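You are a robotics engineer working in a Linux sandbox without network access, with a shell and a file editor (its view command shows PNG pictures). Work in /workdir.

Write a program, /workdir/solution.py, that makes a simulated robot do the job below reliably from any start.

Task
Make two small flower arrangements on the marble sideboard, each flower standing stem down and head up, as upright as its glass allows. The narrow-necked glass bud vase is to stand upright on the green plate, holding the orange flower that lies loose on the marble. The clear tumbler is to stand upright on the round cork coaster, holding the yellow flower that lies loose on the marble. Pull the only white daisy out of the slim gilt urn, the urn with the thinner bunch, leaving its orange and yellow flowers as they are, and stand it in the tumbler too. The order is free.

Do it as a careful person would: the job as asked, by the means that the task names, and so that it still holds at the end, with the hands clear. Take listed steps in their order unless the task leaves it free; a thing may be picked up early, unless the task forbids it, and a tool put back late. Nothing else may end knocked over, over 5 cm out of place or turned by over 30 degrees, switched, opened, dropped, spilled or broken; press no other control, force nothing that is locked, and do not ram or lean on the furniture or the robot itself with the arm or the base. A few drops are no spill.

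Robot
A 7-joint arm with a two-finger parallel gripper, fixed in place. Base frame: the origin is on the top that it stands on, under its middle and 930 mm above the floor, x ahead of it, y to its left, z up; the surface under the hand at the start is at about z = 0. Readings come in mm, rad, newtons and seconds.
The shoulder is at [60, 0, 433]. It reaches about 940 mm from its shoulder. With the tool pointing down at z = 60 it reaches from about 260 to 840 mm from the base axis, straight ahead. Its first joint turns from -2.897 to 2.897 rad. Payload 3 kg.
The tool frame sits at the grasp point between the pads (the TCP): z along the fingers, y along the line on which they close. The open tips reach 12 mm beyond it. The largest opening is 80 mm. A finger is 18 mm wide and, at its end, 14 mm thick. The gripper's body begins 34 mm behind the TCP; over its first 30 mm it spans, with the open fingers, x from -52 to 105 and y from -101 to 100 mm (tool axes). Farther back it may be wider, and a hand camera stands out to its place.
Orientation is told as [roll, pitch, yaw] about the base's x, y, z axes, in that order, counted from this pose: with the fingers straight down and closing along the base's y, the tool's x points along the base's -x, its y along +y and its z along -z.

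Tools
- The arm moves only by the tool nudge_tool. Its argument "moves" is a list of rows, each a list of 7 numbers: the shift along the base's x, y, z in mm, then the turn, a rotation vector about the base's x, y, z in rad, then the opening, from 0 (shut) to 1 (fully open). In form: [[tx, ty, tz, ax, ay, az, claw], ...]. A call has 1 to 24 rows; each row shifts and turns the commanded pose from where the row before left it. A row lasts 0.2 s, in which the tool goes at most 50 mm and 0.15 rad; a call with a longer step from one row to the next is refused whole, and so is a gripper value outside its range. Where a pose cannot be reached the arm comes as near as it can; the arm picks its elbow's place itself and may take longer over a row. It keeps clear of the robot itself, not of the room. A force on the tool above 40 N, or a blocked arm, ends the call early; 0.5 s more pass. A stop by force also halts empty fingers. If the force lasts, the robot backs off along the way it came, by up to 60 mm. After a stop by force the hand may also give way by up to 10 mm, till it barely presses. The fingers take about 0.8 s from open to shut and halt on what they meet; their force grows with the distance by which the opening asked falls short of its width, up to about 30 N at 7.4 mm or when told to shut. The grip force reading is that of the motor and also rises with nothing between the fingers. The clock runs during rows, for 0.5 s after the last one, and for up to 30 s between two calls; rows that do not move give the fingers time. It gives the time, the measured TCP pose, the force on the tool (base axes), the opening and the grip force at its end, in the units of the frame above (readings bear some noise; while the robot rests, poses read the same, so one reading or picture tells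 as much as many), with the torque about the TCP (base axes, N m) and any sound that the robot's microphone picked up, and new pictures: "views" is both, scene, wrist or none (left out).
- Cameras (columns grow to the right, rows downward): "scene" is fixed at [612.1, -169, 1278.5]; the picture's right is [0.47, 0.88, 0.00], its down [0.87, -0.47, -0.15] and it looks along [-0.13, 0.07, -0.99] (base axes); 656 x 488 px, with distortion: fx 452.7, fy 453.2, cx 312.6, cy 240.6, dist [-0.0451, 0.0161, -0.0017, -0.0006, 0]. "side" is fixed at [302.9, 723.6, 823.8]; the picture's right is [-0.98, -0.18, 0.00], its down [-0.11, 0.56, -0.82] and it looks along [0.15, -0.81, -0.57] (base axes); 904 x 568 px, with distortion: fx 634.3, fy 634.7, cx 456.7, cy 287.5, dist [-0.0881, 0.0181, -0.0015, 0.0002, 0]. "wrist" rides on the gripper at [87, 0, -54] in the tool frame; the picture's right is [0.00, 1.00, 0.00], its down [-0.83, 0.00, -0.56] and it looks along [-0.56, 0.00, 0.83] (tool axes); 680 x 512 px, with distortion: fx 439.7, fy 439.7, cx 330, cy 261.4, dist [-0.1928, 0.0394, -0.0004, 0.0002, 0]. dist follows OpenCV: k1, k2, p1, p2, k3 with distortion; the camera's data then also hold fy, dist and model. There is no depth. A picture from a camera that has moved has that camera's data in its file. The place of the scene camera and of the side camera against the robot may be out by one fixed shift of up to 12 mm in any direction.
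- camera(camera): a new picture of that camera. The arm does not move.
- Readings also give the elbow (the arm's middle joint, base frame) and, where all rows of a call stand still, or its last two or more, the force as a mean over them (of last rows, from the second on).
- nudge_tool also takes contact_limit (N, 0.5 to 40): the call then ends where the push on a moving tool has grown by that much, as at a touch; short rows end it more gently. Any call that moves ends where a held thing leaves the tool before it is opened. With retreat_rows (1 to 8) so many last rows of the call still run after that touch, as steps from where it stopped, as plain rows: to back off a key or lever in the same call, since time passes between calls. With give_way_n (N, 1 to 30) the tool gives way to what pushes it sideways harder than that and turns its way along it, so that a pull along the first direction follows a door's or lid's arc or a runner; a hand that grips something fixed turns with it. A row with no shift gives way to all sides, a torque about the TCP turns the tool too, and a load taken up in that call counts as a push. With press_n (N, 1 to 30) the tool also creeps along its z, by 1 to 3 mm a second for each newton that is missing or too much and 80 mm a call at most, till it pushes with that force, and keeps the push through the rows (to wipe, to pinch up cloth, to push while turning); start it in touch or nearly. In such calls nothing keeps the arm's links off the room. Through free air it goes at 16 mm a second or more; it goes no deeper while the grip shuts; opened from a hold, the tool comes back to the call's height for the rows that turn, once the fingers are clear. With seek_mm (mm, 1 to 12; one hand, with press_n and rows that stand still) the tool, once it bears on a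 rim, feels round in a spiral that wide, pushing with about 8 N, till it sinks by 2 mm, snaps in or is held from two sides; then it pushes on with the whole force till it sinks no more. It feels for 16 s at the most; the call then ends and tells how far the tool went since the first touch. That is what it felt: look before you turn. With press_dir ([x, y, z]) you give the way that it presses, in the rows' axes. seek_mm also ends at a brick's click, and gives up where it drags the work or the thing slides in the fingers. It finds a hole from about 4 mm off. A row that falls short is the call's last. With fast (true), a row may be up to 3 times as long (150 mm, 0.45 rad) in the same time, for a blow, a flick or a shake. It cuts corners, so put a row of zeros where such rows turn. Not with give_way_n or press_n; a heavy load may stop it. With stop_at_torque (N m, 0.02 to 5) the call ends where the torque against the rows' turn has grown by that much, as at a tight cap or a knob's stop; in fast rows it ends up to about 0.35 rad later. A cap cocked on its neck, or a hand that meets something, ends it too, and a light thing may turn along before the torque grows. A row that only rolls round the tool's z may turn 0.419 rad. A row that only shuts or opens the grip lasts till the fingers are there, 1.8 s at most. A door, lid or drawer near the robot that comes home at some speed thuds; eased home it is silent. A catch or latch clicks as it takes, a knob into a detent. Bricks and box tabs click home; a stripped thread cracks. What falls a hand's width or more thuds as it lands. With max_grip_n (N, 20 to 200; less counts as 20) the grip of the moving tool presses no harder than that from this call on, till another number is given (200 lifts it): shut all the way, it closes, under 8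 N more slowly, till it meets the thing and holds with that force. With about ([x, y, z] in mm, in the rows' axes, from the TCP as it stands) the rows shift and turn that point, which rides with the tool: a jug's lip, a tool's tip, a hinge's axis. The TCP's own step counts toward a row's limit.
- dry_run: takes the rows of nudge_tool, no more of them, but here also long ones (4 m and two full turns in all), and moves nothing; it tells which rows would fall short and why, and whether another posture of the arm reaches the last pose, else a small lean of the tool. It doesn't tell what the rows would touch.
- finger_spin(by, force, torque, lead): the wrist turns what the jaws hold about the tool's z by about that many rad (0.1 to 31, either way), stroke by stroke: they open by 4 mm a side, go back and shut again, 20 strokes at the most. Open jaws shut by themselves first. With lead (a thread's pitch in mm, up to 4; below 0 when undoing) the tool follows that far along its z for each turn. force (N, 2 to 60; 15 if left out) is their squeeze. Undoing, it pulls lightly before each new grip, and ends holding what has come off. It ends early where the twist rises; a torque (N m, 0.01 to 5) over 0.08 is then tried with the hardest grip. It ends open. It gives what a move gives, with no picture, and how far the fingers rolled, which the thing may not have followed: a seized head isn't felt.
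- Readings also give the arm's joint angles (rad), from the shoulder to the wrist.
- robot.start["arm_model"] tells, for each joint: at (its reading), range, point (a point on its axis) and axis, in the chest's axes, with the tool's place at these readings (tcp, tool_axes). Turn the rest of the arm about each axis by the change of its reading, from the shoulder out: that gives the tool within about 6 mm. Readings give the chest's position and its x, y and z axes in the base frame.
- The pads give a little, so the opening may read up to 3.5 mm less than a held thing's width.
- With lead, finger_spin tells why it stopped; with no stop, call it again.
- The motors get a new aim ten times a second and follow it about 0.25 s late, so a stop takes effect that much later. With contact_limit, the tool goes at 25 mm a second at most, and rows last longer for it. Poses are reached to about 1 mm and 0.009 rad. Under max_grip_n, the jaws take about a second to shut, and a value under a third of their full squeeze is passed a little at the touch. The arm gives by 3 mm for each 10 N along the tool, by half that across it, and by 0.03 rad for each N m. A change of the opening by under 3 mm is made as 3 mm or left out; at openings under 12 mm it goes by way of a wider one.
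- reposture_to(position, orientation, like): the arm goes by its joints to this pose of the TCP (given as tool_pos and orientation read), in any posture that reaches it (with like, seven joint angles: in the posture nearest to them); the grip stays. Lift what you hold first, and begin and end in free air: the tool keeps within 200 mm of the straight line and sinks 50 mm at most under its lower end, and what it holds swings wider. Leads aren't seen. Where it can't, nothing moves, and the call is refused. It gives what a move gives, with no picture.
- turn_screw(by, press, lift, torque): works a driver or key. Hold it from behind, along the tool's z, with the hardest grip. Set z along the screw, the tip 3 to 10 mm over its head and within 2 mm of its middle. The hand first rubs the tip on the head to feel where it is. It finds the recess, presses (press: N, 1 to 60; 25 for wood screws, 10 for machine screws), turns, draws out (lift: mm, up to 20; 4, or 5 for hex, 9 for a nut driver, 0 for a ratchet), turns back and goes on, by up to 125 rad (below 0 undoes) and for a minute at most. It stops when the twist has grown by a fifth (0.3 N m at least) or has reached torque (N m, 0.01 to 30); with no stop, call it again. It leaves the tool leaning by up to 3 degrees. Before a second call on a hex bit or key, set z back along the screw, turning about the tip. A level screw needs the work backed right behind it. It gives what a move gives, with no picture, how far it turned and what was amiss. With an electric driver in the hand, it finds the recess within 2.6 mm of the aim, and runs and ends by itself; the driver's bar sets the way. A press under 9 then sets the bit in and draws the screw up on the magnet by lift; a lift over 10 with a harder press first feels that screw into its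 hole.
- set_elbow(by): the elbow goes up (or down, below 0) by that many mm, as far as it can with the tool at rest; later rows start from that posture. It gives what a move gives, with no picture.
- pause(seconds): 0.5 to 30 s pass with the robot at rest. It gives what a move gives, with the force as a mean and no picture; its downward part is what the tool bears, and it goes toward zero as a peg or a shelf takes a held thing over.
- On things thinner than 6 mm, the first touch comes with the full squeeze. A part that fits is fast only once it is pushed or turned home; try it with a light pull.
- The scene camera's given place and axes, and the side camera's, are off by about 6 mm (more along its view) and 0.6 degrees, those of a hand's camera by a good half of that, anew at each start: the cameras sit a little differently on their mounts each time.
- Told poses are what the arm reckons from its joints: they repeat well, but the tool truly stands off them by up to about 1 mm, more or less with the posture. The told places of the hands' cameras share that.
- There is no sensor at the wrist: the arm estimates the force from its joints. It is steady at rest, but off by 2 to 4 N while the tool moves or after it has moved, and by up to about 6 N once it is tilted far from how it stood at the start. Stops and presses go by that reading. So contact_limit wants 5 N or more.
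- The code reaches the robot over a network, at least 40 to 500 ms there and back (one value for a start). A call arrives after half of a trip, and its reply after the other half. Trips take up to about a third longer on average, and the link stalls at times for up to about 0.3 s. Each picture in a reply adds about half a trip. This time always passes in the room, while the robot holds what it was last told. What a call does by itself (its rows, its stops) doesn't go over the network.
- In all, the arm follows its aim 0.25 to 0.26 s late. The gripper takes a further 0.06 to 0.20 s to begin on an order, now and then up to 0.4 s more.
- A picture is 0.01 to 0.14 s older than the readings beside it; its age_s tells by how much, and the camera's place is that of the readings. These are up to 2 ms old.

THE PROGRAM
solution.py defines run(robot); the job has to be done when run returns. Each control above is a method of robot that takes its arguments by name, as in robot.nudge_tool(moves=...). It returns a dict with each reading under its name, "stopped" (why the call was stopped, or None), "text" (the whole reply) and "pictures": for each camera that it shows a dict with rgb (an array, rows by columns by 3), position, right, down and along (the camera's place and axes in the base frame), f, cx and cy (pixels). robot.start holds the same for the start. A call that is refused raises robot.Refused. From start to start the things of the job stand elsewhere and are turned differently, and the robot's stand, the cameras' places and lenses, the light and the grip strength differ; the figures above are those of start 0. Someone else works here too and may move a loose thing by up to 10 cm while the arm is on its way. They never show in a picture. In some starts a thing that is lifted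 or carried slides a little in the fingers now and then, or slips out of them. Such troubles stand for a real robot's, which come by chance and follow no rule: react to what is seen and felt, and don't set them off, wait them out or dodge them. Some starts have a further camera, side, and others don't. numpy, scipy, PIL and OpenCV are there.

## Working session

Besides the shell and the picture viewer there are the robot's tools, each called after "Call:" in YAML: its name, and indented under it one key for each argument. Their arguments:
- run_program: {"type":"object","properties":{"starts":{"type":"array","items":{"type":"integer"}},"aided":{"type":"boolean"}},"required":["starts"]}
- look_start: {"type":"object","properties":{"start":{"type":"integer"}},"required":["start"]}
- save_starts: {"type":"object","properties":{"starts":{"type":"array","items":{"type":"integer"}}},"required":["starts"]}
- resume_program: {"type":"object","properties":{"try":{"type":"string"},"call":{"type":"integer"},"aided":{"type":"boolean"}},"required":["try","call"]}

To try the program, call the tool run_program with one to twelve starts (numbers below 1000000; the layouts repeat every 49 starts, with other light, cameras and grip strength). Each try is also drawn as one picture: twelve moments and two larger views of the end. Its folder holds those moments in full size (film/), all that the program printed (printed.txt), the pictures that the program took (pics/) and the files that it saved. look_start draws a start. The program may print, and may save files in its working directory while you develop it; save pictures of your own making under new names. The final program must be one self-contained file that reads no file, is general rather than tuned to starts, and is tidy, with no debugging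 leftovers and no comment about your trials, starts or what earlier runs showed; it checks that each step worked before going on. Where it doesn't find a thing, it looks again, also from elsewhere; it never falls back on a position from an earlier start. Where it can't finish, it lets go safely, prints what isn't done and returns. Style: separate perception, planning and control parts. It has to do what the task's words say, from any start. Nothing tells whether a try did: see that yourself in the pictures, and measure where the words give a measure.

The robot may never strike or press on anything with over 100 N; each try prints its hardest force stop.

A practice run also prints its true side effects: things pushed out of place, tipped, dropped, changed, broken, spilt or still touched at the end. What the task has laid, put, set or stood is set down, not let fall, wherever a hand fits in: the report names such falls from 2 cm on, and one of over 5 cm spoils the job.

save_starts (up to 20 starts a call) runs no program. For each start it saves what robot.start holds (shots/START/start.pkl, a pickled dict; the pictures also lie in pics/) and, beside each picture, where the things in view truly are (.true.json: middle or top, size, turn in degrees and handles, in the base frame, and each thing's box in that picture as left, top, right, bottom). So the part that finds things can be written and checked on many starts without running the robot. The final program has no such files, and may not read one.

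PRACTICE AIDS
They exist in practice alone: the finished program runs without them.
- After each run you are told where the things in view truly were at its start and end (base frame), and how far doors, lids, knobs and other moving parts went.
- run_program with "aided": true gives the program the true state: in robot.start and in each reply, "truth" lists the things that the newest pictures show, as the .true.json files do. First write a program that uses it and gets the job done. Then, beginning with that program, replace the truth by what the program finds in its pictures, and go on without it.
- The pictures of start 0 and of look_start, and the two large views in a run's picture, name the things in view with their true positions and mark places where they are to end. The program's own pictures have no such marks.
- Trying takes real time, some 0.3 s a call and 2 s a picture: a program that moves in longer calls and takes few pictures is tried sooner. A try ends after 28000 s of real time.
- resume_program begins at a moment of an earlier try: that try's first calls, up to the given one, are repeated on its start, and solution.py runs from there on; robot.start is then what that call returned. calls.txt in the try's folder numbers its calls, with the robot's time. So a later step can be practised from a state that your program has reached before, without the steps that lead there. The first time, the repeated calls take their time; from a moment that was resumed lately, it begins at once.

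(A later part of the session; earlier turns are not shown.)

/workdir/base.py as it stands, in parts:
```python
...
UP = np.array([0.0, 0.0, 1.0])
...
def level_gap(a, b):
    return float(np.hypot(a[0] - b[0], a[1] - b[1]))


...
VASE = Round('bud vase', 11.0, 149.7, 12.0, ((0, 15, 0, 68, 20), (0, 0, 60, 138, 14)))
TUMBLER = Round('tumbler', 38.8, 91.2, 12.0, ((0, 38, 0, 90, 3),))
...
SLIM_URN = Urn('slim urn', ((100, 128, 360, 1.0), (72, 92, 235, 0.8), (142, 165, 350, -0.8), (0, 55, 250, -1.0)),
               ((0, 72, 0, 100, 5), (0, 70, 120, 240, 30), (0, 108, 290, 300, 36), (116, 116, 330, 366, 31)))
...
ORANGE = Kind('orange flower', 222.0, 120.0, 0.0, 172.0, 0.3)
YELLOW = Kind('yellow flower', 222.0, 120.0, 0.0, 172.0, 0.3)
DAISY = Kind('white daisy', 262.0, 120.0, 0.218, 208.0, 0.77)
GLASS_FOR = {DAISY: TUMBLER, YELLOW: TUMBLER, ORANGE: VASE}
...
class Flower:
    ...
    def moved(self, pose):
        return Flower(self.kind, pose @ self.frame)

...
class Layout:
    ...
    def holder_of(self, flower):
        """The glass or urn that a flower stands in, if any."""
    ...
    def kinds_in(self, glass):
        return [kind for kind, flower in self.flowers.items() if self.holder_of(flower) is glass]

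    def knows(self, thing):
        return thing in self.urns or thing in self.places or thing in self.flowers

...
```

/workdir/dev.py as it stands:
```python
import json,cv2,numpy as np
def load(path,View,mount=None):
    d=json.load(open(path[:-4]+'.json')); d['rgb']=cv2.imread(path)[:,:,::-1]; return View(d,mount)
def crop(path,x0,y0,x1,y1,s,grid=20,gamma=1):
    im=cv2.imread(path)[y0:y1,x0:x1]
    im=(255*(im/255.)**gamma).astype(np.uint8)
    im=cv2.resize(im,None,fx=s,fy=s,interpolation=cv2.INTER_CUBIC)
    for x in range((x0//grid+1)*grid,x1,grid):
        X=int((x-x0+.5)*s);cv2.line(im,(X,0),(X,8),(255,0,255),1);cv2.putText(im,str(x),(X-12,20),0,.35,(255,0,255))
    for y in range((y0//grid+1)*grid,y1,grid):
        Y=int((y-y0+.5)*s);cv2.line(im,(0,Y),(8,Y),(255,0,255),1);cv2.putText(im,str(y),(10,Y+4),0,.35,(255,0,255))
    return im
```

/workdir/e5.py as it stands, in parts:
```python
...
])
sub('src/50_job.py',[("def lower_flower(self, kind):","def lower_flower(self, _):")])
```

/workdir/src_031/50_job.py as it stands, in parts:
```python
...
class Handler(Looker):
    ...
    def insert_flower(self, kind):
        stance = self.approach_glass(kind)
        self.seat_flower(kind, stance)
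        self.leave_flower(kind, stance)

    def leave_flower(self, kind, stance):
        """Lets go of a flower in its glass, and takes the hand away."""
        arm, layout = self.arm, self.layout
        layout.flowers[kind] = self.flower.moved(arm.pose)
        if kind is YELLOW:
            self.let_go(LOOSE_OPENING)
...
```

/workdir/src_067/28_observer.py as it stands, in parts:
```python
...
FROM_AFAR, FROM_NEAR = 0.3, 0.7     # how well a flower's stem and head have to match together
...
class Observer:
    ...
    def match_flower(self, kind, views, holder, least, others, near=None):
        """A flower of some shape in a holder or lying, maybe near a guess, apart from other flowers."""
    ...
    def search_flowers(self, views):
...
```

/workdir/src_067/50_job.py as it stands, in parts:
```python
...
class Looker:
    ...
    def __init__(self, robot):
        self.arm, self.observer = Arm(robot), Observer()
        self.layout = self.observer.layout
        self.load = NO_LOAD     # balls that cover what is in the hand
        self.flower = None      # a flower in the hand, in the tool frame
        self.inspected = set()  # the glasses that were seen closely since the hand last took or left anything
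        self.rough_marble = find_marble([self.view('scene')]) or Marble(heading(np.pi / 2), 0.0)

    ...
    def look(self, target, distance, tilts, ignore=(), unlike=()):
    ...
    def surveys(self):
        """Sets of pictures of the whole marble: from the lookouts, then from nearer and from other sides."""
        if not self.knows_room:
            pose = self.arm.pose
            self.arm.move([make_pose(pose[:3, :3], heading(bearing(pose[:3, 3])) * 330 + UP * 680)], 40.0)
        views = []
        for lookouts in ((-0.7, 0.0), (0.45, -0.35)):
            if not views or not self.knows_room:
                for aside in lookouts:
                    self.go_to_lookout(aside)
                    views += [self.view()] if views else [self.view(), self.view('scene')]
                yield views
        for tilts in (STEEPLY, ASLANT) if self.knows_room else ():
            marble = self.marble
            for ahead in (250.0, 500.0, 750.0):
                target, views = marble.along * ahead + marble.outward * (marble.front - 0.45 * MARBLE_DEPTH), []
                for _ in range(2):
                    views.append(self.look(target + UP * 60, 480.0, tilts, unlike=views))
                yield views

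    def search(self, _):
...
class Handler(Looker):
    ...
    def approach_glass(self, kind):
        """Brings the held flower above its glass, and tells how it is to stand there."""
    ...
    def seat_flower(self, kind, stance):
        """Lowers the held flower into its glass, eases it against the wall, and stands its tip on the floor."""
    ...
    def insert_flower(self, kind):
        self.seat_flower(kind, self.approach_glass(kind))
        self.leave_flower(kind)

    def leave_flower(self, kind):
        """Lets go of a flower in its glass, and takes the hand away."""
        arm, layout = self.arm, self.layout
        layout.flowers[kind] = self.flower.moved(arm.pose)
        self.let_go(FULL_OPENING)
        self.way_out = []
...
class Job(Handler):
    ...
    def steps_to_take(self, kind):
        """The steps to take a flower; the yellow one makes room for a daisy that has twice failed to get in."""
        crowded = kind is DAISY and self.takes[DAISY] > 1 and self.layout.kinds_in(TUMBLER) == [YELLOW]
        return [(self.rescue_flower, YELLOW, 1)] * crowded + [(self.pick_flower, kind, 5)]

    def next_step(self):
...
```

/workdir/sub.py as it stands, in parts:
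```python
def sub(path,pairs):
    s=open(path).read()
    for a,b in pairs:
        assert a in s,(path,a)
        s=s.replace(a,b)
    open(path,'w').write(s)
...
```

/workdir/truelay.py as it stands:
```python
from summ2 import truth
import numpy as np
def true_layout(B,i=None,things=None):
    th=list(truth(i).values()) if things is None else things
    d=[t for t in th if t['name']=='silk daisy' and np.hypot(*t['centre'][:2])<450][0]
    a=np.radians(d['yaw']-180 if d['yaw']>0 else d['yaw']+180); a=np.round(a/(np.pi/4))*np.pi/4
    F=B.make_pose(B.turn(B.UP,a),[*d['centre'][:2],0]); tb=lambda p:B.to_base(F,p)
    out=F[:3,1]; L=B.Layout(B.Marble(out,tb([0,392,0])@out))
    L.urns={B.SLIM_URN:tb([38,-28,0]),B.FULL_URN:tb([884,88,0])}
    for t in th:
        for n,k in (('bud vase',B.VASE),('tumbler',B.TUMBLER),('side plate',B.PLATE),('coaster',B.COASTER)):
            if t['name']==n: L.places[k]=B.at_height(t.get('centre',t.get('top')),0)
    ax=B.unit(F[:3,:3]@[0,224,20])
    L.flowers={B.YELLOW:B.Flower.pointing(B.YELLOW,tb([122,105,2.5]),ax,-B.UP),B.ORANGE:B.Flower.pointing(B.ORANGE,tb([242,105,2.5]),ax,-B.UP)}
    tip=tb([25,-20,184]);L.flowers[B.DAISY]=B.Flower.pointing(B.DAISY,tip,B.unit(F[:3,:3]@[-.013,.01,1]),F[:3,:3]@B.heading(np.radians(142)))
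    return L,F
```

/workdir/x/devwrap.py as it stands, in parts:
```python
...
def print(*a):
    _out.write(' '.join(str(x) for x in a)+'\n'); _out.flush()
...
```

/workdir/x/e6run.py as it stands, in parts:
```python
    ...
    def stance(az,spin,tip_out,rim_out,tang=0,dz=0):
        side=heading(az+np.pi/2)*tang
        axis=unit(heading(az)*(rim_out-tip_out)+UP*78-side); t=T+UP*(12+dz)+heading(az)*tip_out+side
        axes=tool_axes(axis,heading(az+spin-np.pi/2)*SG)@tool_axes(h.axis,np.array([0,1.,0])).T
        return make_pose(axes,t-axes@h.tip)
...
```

Call:
resume_program:
  try: "068_start1014"
  call: 148
  aided: true

```text
start 1014: the program ran to its end; ended at 280 s after 5 calls; force stops 0; side effects: none; picture: runs/077_start1014/film.png
truly, at the start (base frame, mm): spare silk marigold middle [380.0, -16.0, 13.0], turned 180.0 degrees; bud vase top [397.0, -235.0, 12.0], turned -133.0 degrees; bud vase middle [397.0, -235.0, 75.0], turned -133.0 degrees; side plate top [602.0, 36.0, 6.0], turned -19.0 degrees; tumbler middle [841.0, -115.0, 46.0], turned -54.0 degrees; coaster top [581.0, -180.0, 6.0], turned -152.0 degrees; silk daisy middle [138.0, -235.0, 319.0], turned -180.0 degrees; tumbler top [841.0, -115.0, 12.0], turned -54.0 degrees; spare silk marigold middle [260.0, -16.0, 13.0], turned 180.0 degrees; silk marigold middle [223.0, -192.0, 289.0], turned -180.0 degrees; silk marigold middle [243.0, -226.0, 288.0], turned 180.0 degrees; silk marigold middle [150.0, -178.0, 278.0], turned 180.0 degrees; silk marigold middle [250.0, -216.0, 251.0], turned 180.0 degrees; silk marigold middle [253.0, -293.0, 282.0], turned -180.0 degrees; silk marigold middle [176.0, -180.0, 251.0], turned 180.0 degrees; silk marigold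 middle [253.0, -261.0, 251.0], turned -180.0 degrees
truly, at the end (base frame, mm): spare silk marigold middle [380.0, -16.0, 13.0], turned 180.0 degrees; bud vase top [604.0, 36.0, 18.0], turned 178.0 degrees; bud vase middle [604.0, 36.0, 81.0], turned 178.0 degrees; tumbler middle [577.0, -176.0, 52.0], turned -74.0 degrees; coaster top [581.0, -180.0, 6.0], turned -152.0 degrees; silk daisy middle [538.0, -243.0, 104.0], turned -75.0 degrees; tumbler top [577.0, -176.0, 18.0], turned -74.0 degrees; spare silk marigold middle [555.0, -119.0, 120.0], turned 10.0 degrees; side plate middle [602.0, 36.0, 10.0], turned -19.0 degrees; coaster middle [581.0, -180.0, 3.0], turned -152.0 degrees; silver drawer ring middle [365.0, 148.0, -97.0], turned to 0.0 degrees (shut 0.0, open 120.0); drawer key middle [640.0, 134.0, -88.0], turned to -0.0 degrees (shut 0.0, open 90.0); silk marigold middle [250.0, -216.0, 251.0], turned 180.0 degrees; silver drawer middle [650.0, -74.0, -116.0], slid to 0.0 (shut 0.0, open 400.0); silk marigold middle [253.0, -261.0, 251.0], turned -180.0 degrees; silk marigold middle [223.0, -192.0, 289.0], turned -180.0 degrees
truly, parts that move: silver drawer slides from 0 (shut) to 400 (open) mm: 0 at the start, 0 to 0 on the way, 0 at the end; drawer key turns from 0 (shut) to 90 (open) degrees: -0 at the start, -0 to -0 on the way, -0 at the end; silver drawer ring turns from 0 (shut) to 120 (open) degrees: 0 at the start, 0 to 0 on the way, 0 at the end
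```

```bash
cd /workdir && for d in runs/069_* runs/076_* runs/077_*; do echo == $d; grep -v '^   \[' $d/dev.txt | cut -c1-190; done
```

```text
== runs/069_start1014
held 268.4 [ 546.9 -146.2  187.1] [0.5, -0.86, 0.05] 1.1 [2.9, 3.2, 3.4] [('tumbler', [577.0, -176.0, 52.0], 0), ('lk daisy', [536.0, -241.0, 103.0], 39), ('marigold', [550.0, -151.0, 131.0]
open 271.1 [ 546.  -146.4  186.7] [0.5, -0.87, 0.05] 79.8 [2.3, 3.5, 1.6] [('tumbler', [577.0, -176.0, 52.0], 0), ('lk daisy', [536.0, -241.0, 103.0], 39), ('marigold', [567.0, -144.0, 128.0
open 272.0 [ 546.  -146.4  186.7] [0.5, -0.87, 0.05] 79.8 [2.3, 3.6, 1.5] [('tumbler', [577.0, -177.0, 52.0], 0), ('lk daisy', [536.0, -241.0, 103.0], 39), ('marigold', [567.0, -144.0, 128.0
open 275.4 [ 546.  -146.4  186.7] [0.5, -0.87, 0.05] 79.8 [2.3, 3.5, 1.5] [('tumbler', [577.0, -177.0, 52.0], 0), ('lk daisy', [536.0, -241.0, 103.0], 39), ('marigold', [567.0, -144.0, 128.0
back 277.2 [ 538.4 -133.2  177.7] [0.5, -0.87, 0.05] 79.8 [2.4, 3.6, 0.4] [('tumbler', [577.0, -177.0, 52.0], 0), ('lk daisy', [536.0, -241.0, 103.0], 39), ('marigold', [563.0, -135.0, 117.0
back 279.0 [ 531.1 -120.1  168.7] [0.5, -0.87, 0.05] 79.8 [1.9, 3.3, 0.9] [('tumbler', [577.0, -177.0, 52.0], 0), ('lk daisy', [536.0, -241.0, 103.0], 39), ('marigold', [562.0, -132.0, 116.0
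back 280.8 [ 524.  -107.2  160. ] [0.5, -0.87, 0.05] 79.8 [3.0, 2.3, 1.1] [('tumbler', [577.0, -177.0, 52.0], 0), ('lk daisy', [536.0, -242.0, 103.0], 39), ('marigold', [560.0, -127.0, 118.0
back 282.6 [516.8 -94.2 150.9] [0.5, -0.87, 0.05] 79.8 [0.4, 1.9, 1.1] [('tumbler', [577.0, -176.0, 52.0], 0), ('lk daisy', [537.0, -242.0, 103.0], 40), ('marigold', [559.0, -126.0, 118.0], 
back 284.4 [509.7 -81.4 141.9] [0.5, -0.87, 0.05] 79.8 [-0.4, 2.1, 1.7] [('tumbler', [577.0, -176.0, 52.0], 0), ('lk daisy', [537.0, -242.0, 103.0], 40), ('marigold', [559.0, -126.0, 118.0],
== runs/076_start1014
back [176, -1, 142] [('igold', [197, 79, 13], 85), ('mbler', [-41, -11, 52], 0), ('daisy', [-78, 57, 104], 40), ('igold', [11, -21, 118], 48)]
== runs/077_start1014
back [175, 1, 142] [('igold', [197, 79, 13], 85), ('mbler', [-41, -11, 52], 0), ('daisy', [-79, 56, 104], 40), ('igold', [19, -21, 120], 54)]
```

```bash
cd /workdir && cat ds.py | head -40; sed -n 147,156p runs/068_start1014/calls.txt
```

```text
import base as B, numpy as np, cv2, glob, pickle, time, lg
from dev import load
from truelay import true_layout
np.set_printoptions(precision=1,suppress=True,linewidth=220)
def shot_view(i,cam='scene'):
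    s=pickle.load(open(f'shots/{i}/start.pkl','rb')); v=B.View(s['pictures'][cam]); return v.without(B.robot_outline(np.array(s['joint angles']),80))
def view(e,mount=None):
    v=load(e['file'],B.View,(mount or B.Mount()) if e['camera']=='wrist' else None)
    if 'joints' in e: q=e['joints']
    else:
        P=B.postures(e['pose']); q=P[np.argmin(np.abs(P[:,2])+0.3*np.abs(P[:,4]))]
    return v.without(B.robot_outline(q,e['opening']))
RUNS=['runs/017_start%d'%i for i in range(1,7)]+['runs/016_start1','runs/016_start2']
def num(r): return int(r.split('start')[1])
SURV=[r for r in sorted(glob.glob('runs/018_start*'),key=num)]+RUNS[:6]
def survey_views(r,mount=None):
    log=lg.read(r); seen={}
    for e in log:
        if e['label'][:5] in('looko','scene') and e['label'] not in seen: seen[e['label']]=e
    return [view(e,mount) for e in seen.values()]
def true_mount(r):
    m=B.Mount(); m.error=pickle.load(open('mounts.pkl','rb'))[r]; m.pose=m.correction(m.error); return m
def show(v,gain=170,gamma=1.0):
    return (255*np.clip(v.rgb*gain/255,0,1)**gamma).astype(np.uint8)[:,:,::-1].copy()
def dots(im,v,pts,col=(255,0,255),s=1,off=(0,0)):
    for p in v.project(np.atleast_2d(pts)): cv2.circle(im,tuple(((p-off+.5)*s).astype(int)),1,col,-1)
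def zoom(v,centre,half,size=460,gamma=1.0):
    c=v.project(centre); h=int(half/v.mm_per_pixel(centre)); im=show(v,gamma=gamma); off=c.astype(int)-h
    im=cv2.copyMakeBorder(im,900,900,900,900,0)[off[1]+900:off[1]+900+2*h,off[0]+900:off[0]+900+2*h]; s=size/(2*h)
    return cv2.resize(im,(size,size),interpolation=cv2.INTER_CUBIC),dict(s=s,off=off)
def layout_of(e):
    T={t.name:t for t in B.THINGS+(B.SWAY,)}
    return B.Layout(B.Marble(*e['marble']),{T[k]:v for k,v in e['urns'].items()},{T[k]:v for k,v in e['places'].items()},{T[k]:B.Flower(T[k],v) for k,v in e['flowers'].items()})
def obs(e):
    o=B.Observer(); o.layout=layout_of(e); o.mount.error=e['mount']; o.mount.pose=o.mount.correction(e['mount']); return o
def leg_gaps(m): return [round(float(B.hand_clearance(B.to_base(l.pose,l.hand.balls[:,:3]),l.room,l.hand))) for l in m.legs]
147 265.4 s nudge_tool
148 266.1 s nudge_tool
149 268.5 s nudge_tool
150 273.9 s nudge_tool
151 276.2 s nudge_tool
152 278.1 s reposture_to
153 279.5 s reposture_to
154 281.3 s reposture_to
155 282.1 s nudge_tool
156 285.7 s reposture_to
```

```bash
cd /workdir && grep -n "LOOSE 64" -A95 runs/071_start197/dev.txt | grep -v "begin\|spot" | cut -c1-150 | sed -n 8,75p; sed -n 160,191p src/28_observer.py
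```

```text
173-      match white daisy tumbler 4 0.06 0.31 tilt 28.6 tip [ 24.1 -21.1   0. ] true tilt 85 off [207.1   6.  105.5]
174-      match yellow flower tumbler 2 0.26 0.00 tilt 32.8 tip [-21.5 -23.7   0. ] 
175-   [71 look<study] t 435 open 79.9
176-      match yellow flower tumbler 3 0.15 0.00 tilt 34.4 tip [31.6  4.8  0. ] 
177-   [72 look<study] t 441 open 79.9
178-      match yellow flower tumbler 4 0.14 0.00 tilt 32.7 tip [14.5 28.5  0. ] 
179-Setback: not seen in the tumbler: white daisy, yellow flower.
180-search  t 441 cpu 32 mount [ 1.7 -0.2 10.2  0.3  0.  -0.2]
181-   [73 surveys<search] t 452 open 79.9
182-   [74 surveys<search] t 453 open 79.9
183-   [75 surveys<search] t 455 open 79.9
184-      match white daisy slim urn 3 0.60 0.00 tilt 0.9 tip [-15.5  39.9   0. ] 
185-      match white daisy tumbler 3 0.22 0.00 tilt 26.5 tip [21.4 23.8  0. ] 
186-      match yellow flower tumbler 3 0.15 0.00 tilt 30.5 tip [24.1 21.1  0. ] 
187-      match white daisy None 3 0.48 0.20 tilt 90.0 tip [ 511.1 -348.6    2.5] true tilt 85 off [  0.7 -31.2 -10.5]
188-      match yellow flower None 3 0.30 0.00 tilt 133.6 tip [-234.7  -96.2  169.2] 
189-   [76 look<surveys] t 461 open 79.9
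191-   [77 look<surveys] t 468 open 79.9
192-      match yellow flower tumbler 2 0.36 0.00 tilt 40.2 tip [ 14.3 -28.6  14.9] 
193-      match yellow flower None 2 0.40 0.00 tilt 84.8 tip [-203.4 -223.3    2.5] 
194-   [78 look<surveys] t 471 open 79.9
195-   [79 look<surveys] t 477 open 79.9
196-      match yellow flower tumbler 2 0.27 0.00 tilt 16.0 tip [ 13.2 -29.2   0. ] 
197-      match yellow flower None 2 0.51 0.00 tilt 84.8 tip [ 475.1 -404.4    2.5] 
198-   [80 look<surveys] t 481 open 79.9
199-   [81 look<surveys] t 489 open 79.9
200-      match yellow flower tumbler 2 0.20 0.00 tilt 17.2 tip [-31.4  -6.2   0. ] 
201-      match yellow flower None 2 0.74 0.00 tilt 84.8 tip [ 473.  -405.     2.5] 
202-   [82 look<surveys] t 495 open 79.9
204-   [83 look<surveys] t 503 open 79.9
205-      match yellow flower tumbler 2 0.00 0.00 tilt 41.0 tip [23.7 21.5  0. ] 
206-      match yellow flower None 2 0.62 0.00 tilt 127.7 tip [ 400.6 -249.3  151.8] 
207-   [84 look<surveys] t 512 open 79.9
208-   [85 look<surveys] t 520 open 79.9
209-      match yellow flower tumbler 2 0.24 0.00 tilt 33.9 tip [-28.  -15.6   0. ] 
210-      match yellow flower None 2 0.81 0.00 tilt 84.8 tip [-936.6 -435.5    2.5] 
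211-   [86 look<surveys] t 525 open 79.9
212-   [87 look<surveys] t 532 open 79.9
213-      match yellow flower tumbler 2 0.25 0.00 tilt 43.5 tip [ 27.5 -16.4  12. ] 
214-      match yellow flower None 2 0.63 0.00 tilt 84.8 tip [ 465.  -427.     2.5] 
215-Setback: not found: yellow flower.
216-search  t 532 cpu 42 mount [ 1.7 -0.2 10.2  0.3  0.  -0.2]
217-   [88 surveys<search] t 542 open 79.9
218-   [89 surveys<search] t 543 open 79.9
219-   [90 surveys<search] t 546 open 79.9
220-      match yellow flower tumbler 3 0.15 0.00 tilt 30.3 tip [23.7 21.5  0. ] 
221-      match yellow flower None 3 0.28 0.00 tilt 133.7 tip [-234.7 -102.6  169.4] 
222-   [91 look<surveys] t 550 open 79.9
224-   [92 look<surveys] t 556 open 79.9
225-      match yellow flower tumbler 2 0.38 0.00 tilt 40.0 tip [ 13.2 -29.2  16. ] 
226-      match yellow flower None 2 0.48 0.00 tilt 84.8 tip [-386.3 -210.9    2.5] 
227-   [93 look<surveys] t 560 open 79.9
228-   [94 look<surveys] t 566 open 79.9
229-      match yellow flower tumbler 2 0.25 0.00 tilt 16.2 tip [ 13.4 -29.1   0. ] 
230-      match yellow flower None 2 0.49 0.00 tilt 84.8 tip [ 475.  -404.4    2.5] 
231-   [95 look<surveys] t 570 open 79.9
232-   [96 look<surveys] t 578 open 79.9
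233-      match yellow flower tumbler 2 0.21 0.00 tilt 16.9 tip [-31.3  -6.7   0. ] 
234-      match yellow flower None 2 0.76 0.00 tilt 84.8 tip [ 473.6 -405.5    2.5] 
235-   [97 look<surveys] t 584 open 79.9
237-   [98 look<surveys] t 591 open 79.9
238-      match yellow flower tumbler 2 0.00 0.00 tilt 41.0 tip [25. 20.  0.] 
239-      match yellow flower None 2 0.62 0.00 tilt 84.8 tip [ 492.7 -429.5    2.5] 
240-   [99 look<surveys] t 600 open 79.9
241-   [100 look<surveys] t 607 open 79.9
242-      match yellow flower tumbler 2 0.22 0.00 tilt 32.9 tip [-28.7 -14.1   0. ] 
243-      match yellow flower None 2 0.73 0.00 tilt 84.8 tip [-885.9 -431.     2.5] 
244-   [101 look<surveys] t 613 open 79.9
    def search_flowers(self, views):
        flowers = self.layout.flowers
        for kind, holder in ((DAISY, SLIM_URN), (DAISY, TUMBLER), (YELLOW, TUMBLER), (ORANGE, VASE), (DAISY, None)):
            if kind in self.missing and (holder is None or self.layout.knows(holder)):
                if flower := self.match_flower(kind, views, holder, FROM_AFAR, flowers.values()):
                    flowers[kind] = flower
        wanted, lying = [kind for kind in (ORANGE, YELLOW) if kind in self.missing], []
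        for kind in wanted:
            if flower := self.match_flower(kind, views, None, FROM_AFAR, [*flowers.values(), *lying]):
                lying.append(flower)
        hues = [petal_hue(views, flower) for flower in lying]
        for flower, hue in zip(lying, hues):
            kind = wanted[-1] if hue > (np.mean(hues) if len(hues) == 2 else HUE_BETWEEN) else wanted[0]
            if may_be(kind, hue):
                flowers[kind] = Flower(kind, flower.frame)

    def survey(self, views):
        """Searches some pictures for all that is missing."""
        layout = self.layout
        layout.marble = layout.marble or find_marble(views)
        for urn in (SLIM_URN, FULL_URN):
            if not layout.knows(urn):
                place = find_urn(views, layout.marble, urn, layout.urns.values()) if layout.marble else None
                if place is None:
                    return
                layout.urns[urn] = fit_outline(views, FULL_URN_BODIES, place) if urn is FULL_URN else place
        for thing in self.missing:
            if isinstance(thing, Round):
                self.search_round(thing, self.past_urns(views))
        self.search_flowers(views)
```

```bash
cd /workdir && sed -n 1,113p src/34_search.py; sed -n 136,236p src/34_search.py
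```

```text
# =============================================================================
# Planning: choosing a posture and a way to it
# =============================================================================

@dataclass
class Leg:
    """A straight move of the tool to a pose."""
    pose: np.ndarray
    room: Room
    hand: Hand


@dataclass
class Manoeuvre:
    """Straight moves that begin at the first leg's pose; cost tells how unwelcome it is."""
    legs: list
    cost: float = 0.0
    note: object = None
    joints: np.ndarray = None       # the posture to begin in, once chosen
    last_joints: np.ndarray = None

    @property
    def poses(self):
        return [leg.pose for leg in self.legs]


LEAST_ARM_GAP, LEAST_HAND_GAP, LEAST_JOINT_MARGIN, LEAST_BEND = 12.0, 3.0, 0.08, 0.6
GOOD_ENOUGH = 0.2
JOINT_WEIGHT = np.array([1.0, 1.0, 0.8, 0.8, 0.5, 0.5, 0.3])


def tightness(gap, wanted, least):
    """A cost that grows as a gap falls below the wanted one, and is infinite below the least."""
    return np.where(gap < least, np.inf, (np.maximum(wanted - gap, 0) / (wanted - least)) ** 2)


def hand_cost(gap):
    return 4 * tightness(gap, 30.0, LEAST_HAND_GAP)


def stretch_cost(bend):
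    return 3 * tightness(bend, 1.1, LEAST_BEND)


def posture_cost(track, room, hand):
    """The worst costs along a track (steps, n, 7): of the arm, the hand, the joints' ends and the stretch."""
    arm_gap, hand_gap = (gap.reshape(track.shape[:2]).min(0) for gap in clearance(track.reshape(-1, 7), room, hand))
    return np.array([4 * tightness(arm_gap, 55.0, LEAST_ARM_GAP), hand_cost(hand_gap),
                     3 * tightness(joint_margin(track).min(0), 0.4, LEAST_JOINT_MARGIN),
                     stretch_cost(track[..., 3].min(0))])


def rehearse(legs, joints, budget):
    """The cost of the legs from each of some postures, and the postures at their end.

    A posture is given up as soon as it costs more than its budget.
    """
    worst = posture_cost(joints[None], legs[0].room, legs[0].hand)
    last = joints.copy()
    for before, leg in zip(legs, legs[1:]):
        alive = np.flatnonzero(worst.sum(0) < budget)
        if not len(alive):
            break
        track, miss = follow(last[alive], poses_between(before.pose, leg.pose, 25.0, 0.15))
        worst[:, alive] = np.maximum(worst[:, alive], posture_cost(track, leg.room, leg.hand))
        worst[0, alive[miss > 1.5]] = np.inf
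        last[alive] = track[-1]
    return np.where(worst.sum(0) < budget, worst.sum(0), np.inf), last


def least_cost(manoeuvre):
    """A lower bound on a manoeuvre's cost, from the poses of the hand alone."""
    cost = manoeuvre.cost + float(stretch_cost(min(greatest_bend(pose) for pose in manoeuvre.poses)))
    if not np.isfinite(cost):
        return cost
    gap = min(hand_clearance(to_base(leg.pose, leg.hand.balls[:, :3]), leg.room, leg.hand) for leg in manoeuvre.legs)
    return cost + float(hand_cost(gap))


def ranked(manoeuvres, now, count=1, stay=False):
    """The cheapest manoeuvres that the arm can do, each with its posture; with stay, from the posture now.

    The search ends when no manoeuvre that is left can be markedly cheaper.
    """
    queue = [(m.cost, False, k) for k, m in enumerate(manoeuvres)]
    heapq.heapify(queue)
    best = []
    while queue:
        bound, bounded, k = heapq.heappop(queue)
        limit = best[count - 1].cost if len(best) >= count else np.inf
        if not bound < limit - GOOD_ENOUGH:
            break
        option = manoeuvres[k]
        if not bounded:
            heapq.heappush(queue, (least_cost(option), True, k))
            continue
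        joints = now[None] if stay else postures(option.legs[0].pose)
        if not len(joints):
            continue
        cost = option.cost + 0.25 * np.linalg.norm((joints - now) * JOINT_WEIGHT, axis=1)
        cost += 0 if stay else 0.1 * joints[:, 2] ** 2
        effort, last = rehearse(option.legs, joints, limit - cost)
        pick = int(np.argmin(cost + effort))
        if np.isfinite(effort[pick]):
            best.append(Manoeuvre(option.legs, (cost + effort)[pick], option.note, joints[pick], last[pick]))
            best.sort(key=lambda m: m.cost)
    return best[:count]


def cheapest(manoeuvres, now, stay=False):
    return next(iter(ranked(manoeuvres, now, 1, stay)), None)


class Transit:
    """Finds a free way between two postures, as a list of postures joined by straight joint motions.

    The way keeps three gaps: to the room, to the marble's top, and to its front edge from within.
    """

    EASE = np.array([30.0, 150.0, 100.0])   # near its ends a way may be as tight as they are

    def __init__(self, start, goal, room, hand, marble, wanted):
        self.ends, self.room, self.hand, self.marble = np.array([start, goal]), room, hand, marble
        self.wanted, self.end_gaps = np.array(wanted), self.gaps(self.ends)
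        self.random = np.random.default_rng(1)

    def gaps(self, joints):
        arm_gap, hand_gap = clearance(joints, self.room, self.hand)
        tool = ball_centres(joints, self.hand)[1]
        height = (tool[..., 2] - self.hand.balls[:, 3]).min(axis=1)
        within = self.marble.front - tool[:, -1] @ self.marble.outward if self.marble else np.full(len(joints), 1e3)
        return np.column_stack([np.minimum(arm_gap - 10, hand_gap), height, within])

    def free(self, joints):
        away = np.linalg.norm((joints[:, None] - self.ends) * JOINT_WEIGHT, axis=2)[..., None]
        needed = np.minimum(self.wanted, (self.end_gaps - 1.5 + self.EASE * away).min(axis=1))
        return (self.gaps(joints) >= needed).all(axis=1)

    def reach(self, a, b):
        """How far the straight way from a to b is free: the posture there, and whether it is b."""
        count = int(np.linalg.norm((b - a) * JOINT_WEIGHT) / 0.03) + 2
        steps = np.linspace(a, b, count)
        blocked = np.flatnonzero(~self.free(steps))
        return (b, True) if not len(blocked) else (steps[max(blocked[0] - 2, 0)], False)

    def grow(self, tree, target):
        nodes, parents = tree
        near = int(np.argmin((((np.array(nodes) - target) * JOINT_WEIGHT) ** 2).sum(1)))
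        node, arrived = self.reach(nodes[near], target)
        if arrived or norm(node - nodes[near]) > 0.04:
            nodes.append(node)
            parents.append(near)
            return node, arrived
        return None, False

    def sample(self, tree):
        if self.random.random() < 0.5:
            around = tree[0][self.random.integers(len(tree[0]))]
        else:
            around = self.ends[0] + self.random.random() * (self.ends[1] - self.ends[0])
        spread = self.random.choice([0.15, 0.3, 0.6])
        return np.clip(around + self.random.normal(size=7) * spread / JOINT_WEIGHT, JOINT_LOW + 0.15, JOINT_HIGH - 0.15)

    def shorten(self, path):
        for _ in range(60):
            if len(path) == 2:
                break
            i, j = sorted(self.random.choice(len(path) - 1, 2, replace=False))
            a = path[i] + self.random.random() * (path[i + 1] - path[i])
            b = path[j] + self.random.random() * (path[j + 1] - path[j])
            if self.reach(a, b)[1]:
                path = path[:i + 1] + [a, b] + path[j + 1:]
        short, i = [path[0]], 0
        while i < len(path) - 1:
            i = next((j for j in range(len(path) - 1, i + 1, -1) if self.reach(path[i], path[j])[1]), i + 1)
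            short.append(path[i])
        return short

    def find(self, tries):
        if self.reach(*self.ends)[1]:
            return list(self.ends)
        trees = [([end], [-1]) for end in self.ends]
        for k in range(tries):
            node, _ = self.grow(trees[k % 2], self.sample(trees[k % 2]))
            if node is not None and self.grow(trees[1 - k % 2], node)[1]:
                halves = []
                for nodes, parents in trees:
                    half, index = [], len(nodes) - 1
                    while index >= 0:
                        half.append(nodes[index])
                        index = parents[index]
                    halves.append(half)
                return self.shorten(halves[0][::-1] + halves[1][1:])
        return None


def find_way(start, goal, room, hand, marble=None):
    """A way with as wide a berth as can be had; given the marble, it keeps the hand above it if it can."""
    for wanted, tries in (((35, 175, 40), 400), ((20, 100, 20), 600), ((20, 0, -np.inf), 600), ((8, 0, -np.inf), 1500)):
        way = Transit(start, goal, room, hand, marble, wanted).find(tries)
        if way is not None:
            return way
    return None


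def short_hops(way):
    """Splits a way into hops in which the tool stays near a straight line."""
    hops = []
    for a, b in zip(way, way[1:]):
        count = int(np.ceil(max(np.abs((b - a) * JOINT_WEIGHT).max() / 0.6, 1e-6)))
        hops += list(np.linspace(a, b, count + 1)[1:])
    return hops
```

```bash
cd /workdir && grep -H "slipped\|held thing" runs/0[3-6]*/dev.txt | cut -c6-150 | awk -F/ '{r=$1; $1=""; if(r!=p) print r,$0; p=r}' | cut -c1-140; ls -d runs/0[3-6]*/dev.txt | wc -l; cat > t95.py <<'E'
import glob,pickle,numpy as np,base as B,collections
c=collections.Counter(); n=collections.Counter()
for d in sorted(glob.glob('runs/06[3-7]_start*')):
    try: L=pickle.load(open(d+'/log.pkl','rb'))
    except Exception: continue
    for e in L:
        if e['held'] and ('flower' in e['held'] or 'daisy' in e['held']) and 'locate' in e['label']:
            p=e['pose'][:3,3]; n[e['held']]+=1
            g=min(B.level_gap(p,u)-(150 if 'slim' in k else 185) for k,u in e['urns'].items())
            m=e['marble'][1]-p@e['marble'][0]
            c[e['held'],'over urn' if g<0 else 'near urn' if g<70 else 'off' if m<0 else 'edge' if m<80 else 'fine']+=1
for k in sorted(c): print(k,c[k])
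E
python3 t95.py
```

```text
031_start14  dev.txt:Setback: the white daisy has slipped.
035_start12  dev.txt:Setback: the white daisy has slipped.
035_start5  dev.txt:Setback: the white daisy has slipped.
042_start112  dev.txt:Setback: a move ended early (the held thing left the tool).
042_start113  dev.txt:Setback: a move ended early (the held thing left the tool).
042_start114  dev.txt:Setback: a move ended early (the held thing left the tool).
042_start115  dev.txt:Setback: a move ended early (the held thing left the tool).
042_start116  dev.txt:Setback: a move ended early (the held thing left the tool).
042_start117  dev.txt:Setback: a move ended early (the held thing left the tool).
045_start1009  dev.txt:{'stopped': 'stopped in row 5: the held thing left the tool; the commanded pose is now the measured one', 'text': "ti
053_start125  dev.txt:Setback: a move ended early (stopped in row 9: the held thing left the tool; the commanded pose is now the measured on
053_start126  dev.txt:Setback: a move ended early (stopped in row 13: the held thing left the tool; the commanded pose is now the measured o
192
('orange flower', 'edge') 4
('orange flower', 'fine') 39
('orange flower', 'off') 1
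('white daisy', 'fine') 93
('yellow flower', 'fine') 57
```

```bash
cd /workdir && grep -n "pick_flower white daisy" -A9 runs/071_start197/dev.txt | tail -n +12 | cut -c1-150 | head -48; grep " 407.5 s" runs/071_start197/calls.txt; grep -n "def urn_outlines" -A16 src/*.py | cut -d- -f3- | cut -c1-140
```

```text
289:pick_flower white daisy t 721 cpu 60 mount [ 1.7 -0.2 10.2  0.3  0.  -0.2]
290-   [120 look<study] t 726 open 31.4
291-   [121 look<study] t 733 open 31.4
292-      match white daisy None 2 0.68 0.22 tilt 90.0 tip [ 511.8 -343.7    2.5] true tilt 85 off [ -3.1 -26.2 -10.5]
293-   [122 pick_flower] t 743 open 31.4
294-      shows_flower False
295-Setback: the white daisy has moved.
296:pick_flower white daisy t 743 cpu 60 mount [ 1.7 -0.2 10.2  0.3  0.  -0.2]
297-   [123 look<study] t 747 open 31.4
298-   [124 look<study] t 754 open 31.4
299-      match white daisy None 2 0.70 0.24 tilt 90.0 tip [ 511.6 -343.9    2.5] true tilt 85 off [ -2.8 -26.4 -10.5]
300-      begin take the white daisy cost 4.2 posture off 0.01
301-   [125 pick_flower] t 764 open 31.4
302-      shows_flower False
303-Setback: the white daisy has moved.
304:pick_flower white daisy t 764 cpu 61 mount [ 1.7 -0.2 10.2  0.3  0.  -0.2]
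305-   [126 look<study] t 767 open 31.4
306-   [127 look<study] t 774 open 31.4
307-      match white daisy None 2 0.66 0.22 tilt 90.0 tip [ 511.9 -343.7    2.5] true tilt 85 off [ -2.8 -26.2 -10.5]
308-      begin take the white daisy cost 5.3 posture off 0.04
309-   [128 pick_flower] t 784 open 31.4
310-      shows_flower False
311-Setback: the white daisy has moved.
312:pick_flower white daisy t 784 cpu 62 mount [ 1.7 -0.2 10.2  0.3  0.  -0.2]
313-   [129 look<study] t 789 open 31.4
314-   [130 look<study] t 796 open 31.4
315-      match white daisy None 2 0.69 0.24 tilt 90.0 tip [ 511.5 -344.2    2.5] true tilt 85 off [ -2.5 -26.8 -10.5]
316-      begin take the white daisy cost 6.7 posture off 0.00
317-   [131 pick_flower] t 807 open 31.4
318-      shows_flower False
319-Setback: the white daisy has moved.
320:pick_flower white daisy t 807 cpu 63 mount [ 1.7 -0.2 10.2  0.3  0.  -0.2]
321-   [132 look<study] t 812 open 31.4
322-   [133 look<study] t 818 open 31.4
323-      match white daisy None 2 0.70 0.23 tilt 90.0 tip [ 511.8 -344.3    2.5] true tilt 85 off [ -2.8 -26.8 -10.5]
324-      begin take the white daisy cost 7.0 posture off 0.09
325-   [134 pick_flower] t 830 open 31.4
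326-      shows_flower False
327-Setback: the white daisy has moved.
328-inspect bud vase t 830 cpu 64 mount [ 1.7 -0.2 10.2  0.3  0.  -0.2]
329-   [135 look<locate] t 834 open 31.4
--
438:pick_flower white daisy t 1114 cpu 88 mount [ 1.7 -0.2 10.3  0.3  0.  -0.2]
439-   [182 look<study] t 1119 open 31.8
440-   [183 look<study] t 1126 open 31.8
441-      match white daisy None 2 0.70 0.23 tilt 90.0 tip [ 512.2 -343.9    2.5] true tilt 85 off [ -2.8 -26.4 -10.5]
442-   [184 pick_flower] t 1136 open 31.8
443-      shows_flower False
206 407.5 s nudge_tool
src/32_room.py:134:def urn_outlines(layout):
    return [np.vstack([ball_points(centre, rounding)
                       for z in (low, high) for centre in circle_points(place + UP * z, outer, 16)])
            for urn, place in layout.urns.items() for _, outer, low, high, rounding in urn.rings]


def room_of(layout, without=()):
    """The obstacles of a layout, but for the named things."""
    rings, rods = [], [(*centre, *centre, radius) for centre, radius in layout.bumps]
    for thing, place in [*layout.urns.items(), *layout.places.items()]:
        if thing not in without:
            rings += [(place[0], place[1], inner, outer, low + place[2], high + place[2], rounding)
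                      for inner, outer, low, high, rounding in thing.rings]
    for kind, flower in layout.flowers.items():
        if kind not in without:
            stands = layout.holder_of(flower) in SUPPORT
            low, knee = flower.at([TUMBLER.height * stands, kind.knee])
```

```bash
cd /workdir && python3 - <<'E'
from sub import sub
sub('src/50_job.py',[
("""        self.rough_marble = find""","""        self.surveyed = {}      # the last views of each stretch of the marble
        self.rough_marble = find"""),
("""                for _ in range(2):
                    views.append(self.look(target + UP * 60, 480.0, tilts, unlike=views))
                yield views
""","""                earlier = self.surveyed.get((tilts, ahead), [])
                for _ in range(2):
                    views.append(self.look(target + UP * 60, 480.0, tilts, unlike=earlier + views))
                self.surveyed[tilts, ahead] = views
                yield views
"""),
("""        self.seat_flower(kind, self.approach_glass(kind))
        self.leave_flower(kind)

    def leave_flower(self, kind):
        \"\"\"Lets go of a flower in its glass, and takes the hand away.\"\"\"
        arm, layout = self.arm, self.layout
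        layout.flowers[kind] = self.flower.moved(arm.pose)
""","""        stance = self.approach_glass(kind)
        self.seat_flower(kind, stance)
        self.layout.flowers[kind] = stance.flower
        self.leave_flower(kind)

    def leave_flower(self, kind):
        \"\"\"Lets go of a flower in its glass, and takes the hand away.\"\"\"
        arm, layout = self.arm, self.layout
"""),
("""        crowded = kind is DAISY and self.takes[DAISY] > 1 and self.layout.kinds_in(TUMBLER) == [YELLOW]
        return [(self.rescue_flower, YELLOW, 1)] * crowded + [(self.pick_flower, kind, 5)]
""","""        layout = self.layout
        crowded = kind is DAISY and self.takes[DAISY] > 1 and layout.kinds_in(TUMBLER) == [YELLOW]
        steps = [(self.rescue_flower, YELLOW, 1)] * crowded + [(self.pick_flower, kind, 5)]
        return steps + [(self.rescue_flower, kind, 2)] * (layout.holder_of(layout.flowers[kind]) is None)
"""),
])
E
./build.sh; python3 unused.py
```

```text
once: ['numpy']
{100: 268, 120: 0, 125: 0, 130: 0, 135: 0, 140: 0} 2775
```

Call:
resume_program:
  try: "071_start197"
  call: 206
  aided: true

```text
start 197: the program ran to its end; ended at 914 s after 261 calls; force stops 0; side effects: none; picture: runs/078_start197/film.png
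truly, at the start (base frame, mm): spare silk marigold middle [480.0, -16.0, 13.0], turned 180.0 degrees; bud vase top [487.0, -188.0, 12.0], turned 88.0 degrees; bud vase middle [487.0, -188.0, 75.0], turned 88.0 degrees; side plate top [712.0, -17.0, 6.0], turned 103.0 degrees; tumbler middle [902.0, -102.0, 46.0], turned -102.0 degrees; coaster top [691.0, -234.0, 6.0], turned 20.0 degrees; silk daisy middle [238.0, -235.0, 319.0], turned -180.0 degrees; tumbler top [902.0, -102.0, 12.0], turned -102.0 degrees; spare silk marigold middle [360.0, -16.0, 13.0], turned 180.0 degrees; silk marigold middle [323.0, -192.0, 289.0], turned -180.0 degrees; silk marigold middle [343.0, -226.0, 288.0], turned 180.0 degrees; silk marigold middle [250.0, -178.0, 278.0], turned 180.0 degrees; silk marigold middle [276.0, -180.0, 251.0], turned 180.0 degrees; silk marigold middle [350.0, -216.0, 251.0], turned 180.0 degrees; silk marigold middle [353.0, -293.0, 282.0], turned -180.0 degrees; silk marigold middle [223.0, -184.0, 252.0], turned 179.0 degrees
truly, at the end (base frame, mm): spare silk marigold middle [711.0, -16.0, 133.0], turned 45.0 degrees; bud vase top [712.0, -18.0, 18.0], turned 88.0 degrees; bud vase middle [712.0, -18.0, 81.0], turned 88.0 degrees; tumbler middle [687.0, -225.0, 52.0], turned -150.0 degrees; coaster top [690.0, -232.0, 6.0], turned 21.0 degrees; silk daisy middle [405.0, -303.0, 22.0], turned 38.0 degrees; spare silk marigold middle [661.0, -199.0, 132.0], turned -3.0 degrees; silk marigold middle [323.0, -192.0, 289.0], turned -180.0 degrees; silk marigold middle [250.0, -178.0, 278.0], turned 180.0 degrees; silk marigold middle [343.0, -226.0, 288.0], turned 180.0 degrees; silk marigold middle [195.0, -233.0, 287.0], turned -180.0 degrees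; silk marigold middle [276.0, -180.0, 251.0], turned 180.0 degrees; silk marigold middle [353.0, -293.0, 282.0], turned -180.0 degrees
truly, parts that move: silver drawer slides from 0 (shut) to 400 (open) mm: 0 at the start, 0 to 0 on the way, 0 at the end; crystal drop turns from -50 (shut) to 50 (open) degrees: 0 at the start, 0 to 0 on the way, 0 at the end; silver drawer ring turns from 0 (shut) to 120 (open) degrees: 0 at the start, 0 to 0 on the way, 0 at the end; drawer key turns from 0 (shut) to 90 (open) degrees: -0 at the start, -0 to -0 on the way, -0 at the end
```

```bash
cd /workdir && grep -v '^   \[\|begin\|spot\|track\|match.*0.00 tilt\|shows' runs/078_*/dev.txt | cut -c1-130 | sed 's/ cpu.*//' | head -70
```

```text
search  t 409
      match white daisy None 3 0.58 0.04 tilt 79.1 tip [ 480.  -157.     2.5] 
      match orange flower None 3 0.64 0.51 tilt 84.8 tip [ 480.2 -131.9    2.5] true tilt 85 off [ 1.  -1.9 -0.2]
      match yellow flower None 3 0.55 0.58 tilt 84.8 tip [ 512.  -321.8    2.5] true tilt 85 off [-0.1 -4.8 -0.2]
      match white daisy tumbler 2 0.50 0.02 tilt 37.1 tip [ 24.8 -20.2   5.6] 
      match white daisy None 2 0.54 0.39 tilt 134.0 tip [ 394.8 -245.4  213.2] true tilt 90 off [ 39.5  -8.1 111.6]
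inspect tumbler t 443
pick_flower white daisy t 455
      match white daisy None 2 0.40 0.50 tilt 136.0 tip [ 414.8 -252.9  221.9] true tilt 90 off [ 46.5 -20.4 117.5]
Setback: the fingers missed the white daisy.
inspect tumbler t 489
pick_flower white daisy t 500
      match white daisy None 2 0.40 0.71 tilt 131.1 tip [ 340.6 -246.4  169. ] true tilt 90 off [-13.2 -12.9  71.8]
Setback: no way was found to take the white daisy.
pick_flower white daisy t 510
      match white daisy None 2 0.40 0.54 tilt 123.8 tip [ 347.7 -229.9  151.4] true tilt 90 off [-8.2 -8.3 65.7]
Setback: no way was found to take the white daisy.
pick_flower white daisy t 520
      match white daisy None 2 0.43 0.54 tilt 128.9 tip [ 334.2 -259.8  171.4] true tilt 90 off [-14.9 -26.2  77.5]
Setback: no way was found to take the white daisy.
pick_flower white daisy t 530
      match white daisy None 2 0.84 0.57 tilt 84.3 tip [ 301.4 -220.6    2.5] true tilt 90 off [-31.6  -6.   -8.2]
Setback: no way was found to take the white daisy.
rescue_flower white daisy t 541
Setback: no way was found to take the white daisy.
rescue_flower white daisy t 541
Setback: no way was found to take the white daisy.
pick_flower yellow flower t 541
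      match yellow flower None 2 0.96 0.48 tilt 84.8 tip [ 512.2 -319.6    2.5] true tilt 85 off [-0.4 -2.6 -0.2]
      match yellow flower None 3 0.93 0.57 tilt 84.8 tip [ 512.2 -319.4    2.5] true tilt 85 off [-0.5 -2.4 -0.2]
insert_flower yellow flower t 574
      touch True short 11.1 stopped in row 11: the force on the tool changed by as much as was asked; the commanded pose now lies 
      CHANGED tumbler [ 691. -230.   52.] -> [ 687. -226.   52.] 0
inspect tumbler t 620
      match yellow flower tumbler 2 0.64 0.91 tilt 3.3 tip [-19.7  22.1   0. ] true tilt 3 off [0.1 0.4 0.3]
pick_flower white daisy t 632
      match white daisy None 2 0.83 0.57 tilt 84.4 tip [ 302.7 -224.6    2.5] true tilt 90 off [-29.6  -9.4  -8.4]
Setback: no way was found to take the white daisy.
pick_flower white daisy t 648
      match white daisy None 2 0.83 0.57 tilt 84.2 tip [ 302.3 -223.7    2.5] true tilt 90 off [-30.   -8.5  -8. ]
Setback: no way was found to take the white daisy.
pick_flower white daisy t 662
      match white daisy None 2 0.83 0.57 tilt 84.0 tip [ 302.9 -224.3    2.5] true tilt 90 off [-29.3  -8.9  -7.5]
Setback: no way was found to take the white daisy.
pick_flower white daisy t 677
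      match white daisy None 2 0.83 0.57 tilt 84.4 tip [ 302.6 -224.1    2.5] true tilt 90 off [-29.8  -8.9  -8.3]
Setback: no way was found to take the white daisy.
pick_flower white daisy t 691
      match white daisy None 2 0.83 0.57 tilt 83.5 tip [ 302.8 -224.2    2.5] true tilt 90 off [-29.4  -8.6  -6.6]
Setback: no way was found to take the white daisy.
rescue_flower white daisy t 704
Setback: no way was found to take the white daisy.
rescue_flower white daisy t 704
Setback: no way was found to take the white daisy.
inspect bud vase t 704
pick_flower orange flower t 720
      match orange flower None 2 0.94 0.61 tilt 84.8 tip [ 480.1 -130.6    2.5] true tilt 85 off [-0.2 -0.5 -0.2]
      match orange flower None 3 0.91 0.67 tilt 84.8 tip [ 479.9 -130.5    2.5] true tilt 85 off [-0.2 -0.4 -0.2]
insert_flower orange flower t 755
      touch True short 13.0 stopped in row 8: the force on the tool changed by as much as was asked; the commanded pose now lies o
inspect tumbler t 799
      match yellow flower tumbler 2 0.67 0.64 tilt 3.5 tip [-20.1  21.2   0. ] true tilt 3 off [0.1 0.1 0.3]
pick_flower white daisy t 811
      match white daisy None 2 0.83 0.57 tilt 84.2 tip [ 302.  -223.7    2.5] true tilt 90 off [-30.4  -8.4  -7.8]
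Setback: no way was found to take the white daisy.
pick_flower white daisy t 827
      match white daisy None 2 0.83 0.57 tilt 84.4 tip [ 302.4 -224.5    2.5] true tilt 90 off [-29.9  -9.3  -8.4]
Setback: no way was found to take the white daisy.
pick_flower white daisy t 841
      match white daisy None 2 0.83 0.57 tilt 84.4 tip [ 302.  -223.4    2.5] true tilt 90 off [-30.4  -8.3  -8.3]
```

```bash
cd /workdir && python3 - <<'E'
from sub import sub
sub('src/28_observer.py',[
("""    def search_flowers(self, views):
        flowers = self.layout.flowers
        for kind, holder in ((DAISY, SLIM_URN), (DAISY, TUMBLER), (YELLOW, TUMBLER), (ORANGE, VASE), (DAISY, None)):
            if kind in self.missing and (holder is None or self.layout.knows(holder)):
                if flower := self.match_flower(kind, views, holder, FROM_AFAR, flowers.values()):
                    flowers[kind] = flower
        wanted""","""    def search_flower(self, kind, views, holder):
        flowers = self.layout.flowers
        if kind in self.missing and (holder is None or self.layout.knows(holder)):
            if flower := self.match_flower(kind, views, holder, FROM_AFAR, flowers.values()):
                flowers[kind] = flower

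    def search_marigolds(self, views):
        \"\"\"Searches the marble for the orange and the yellow flower, which only their hues tell apart.\"\"\"
        flowers = self.layout.flowers
        wanted"""),
("""        self.search_flowers(views)
""","""        for kind, holder in ((DAISY, SLIM_URN), *GLASS_FOR.items()):
            self.search_flower(kind, views, holder)
        self.search_marigolds(views)
        self.search_flower(DAISY, views, None)  # last, since its head shows least on the marble
"""),
])
E
grep -n "search_flowers" src/*.py x/devwrap.py; ./build.sh; python3 unused.py
```

```text
once: ['numpy']
{100: 268, 120: 0, 125: 0, 130: 0, 135: 0, 140: 0} 2781
```

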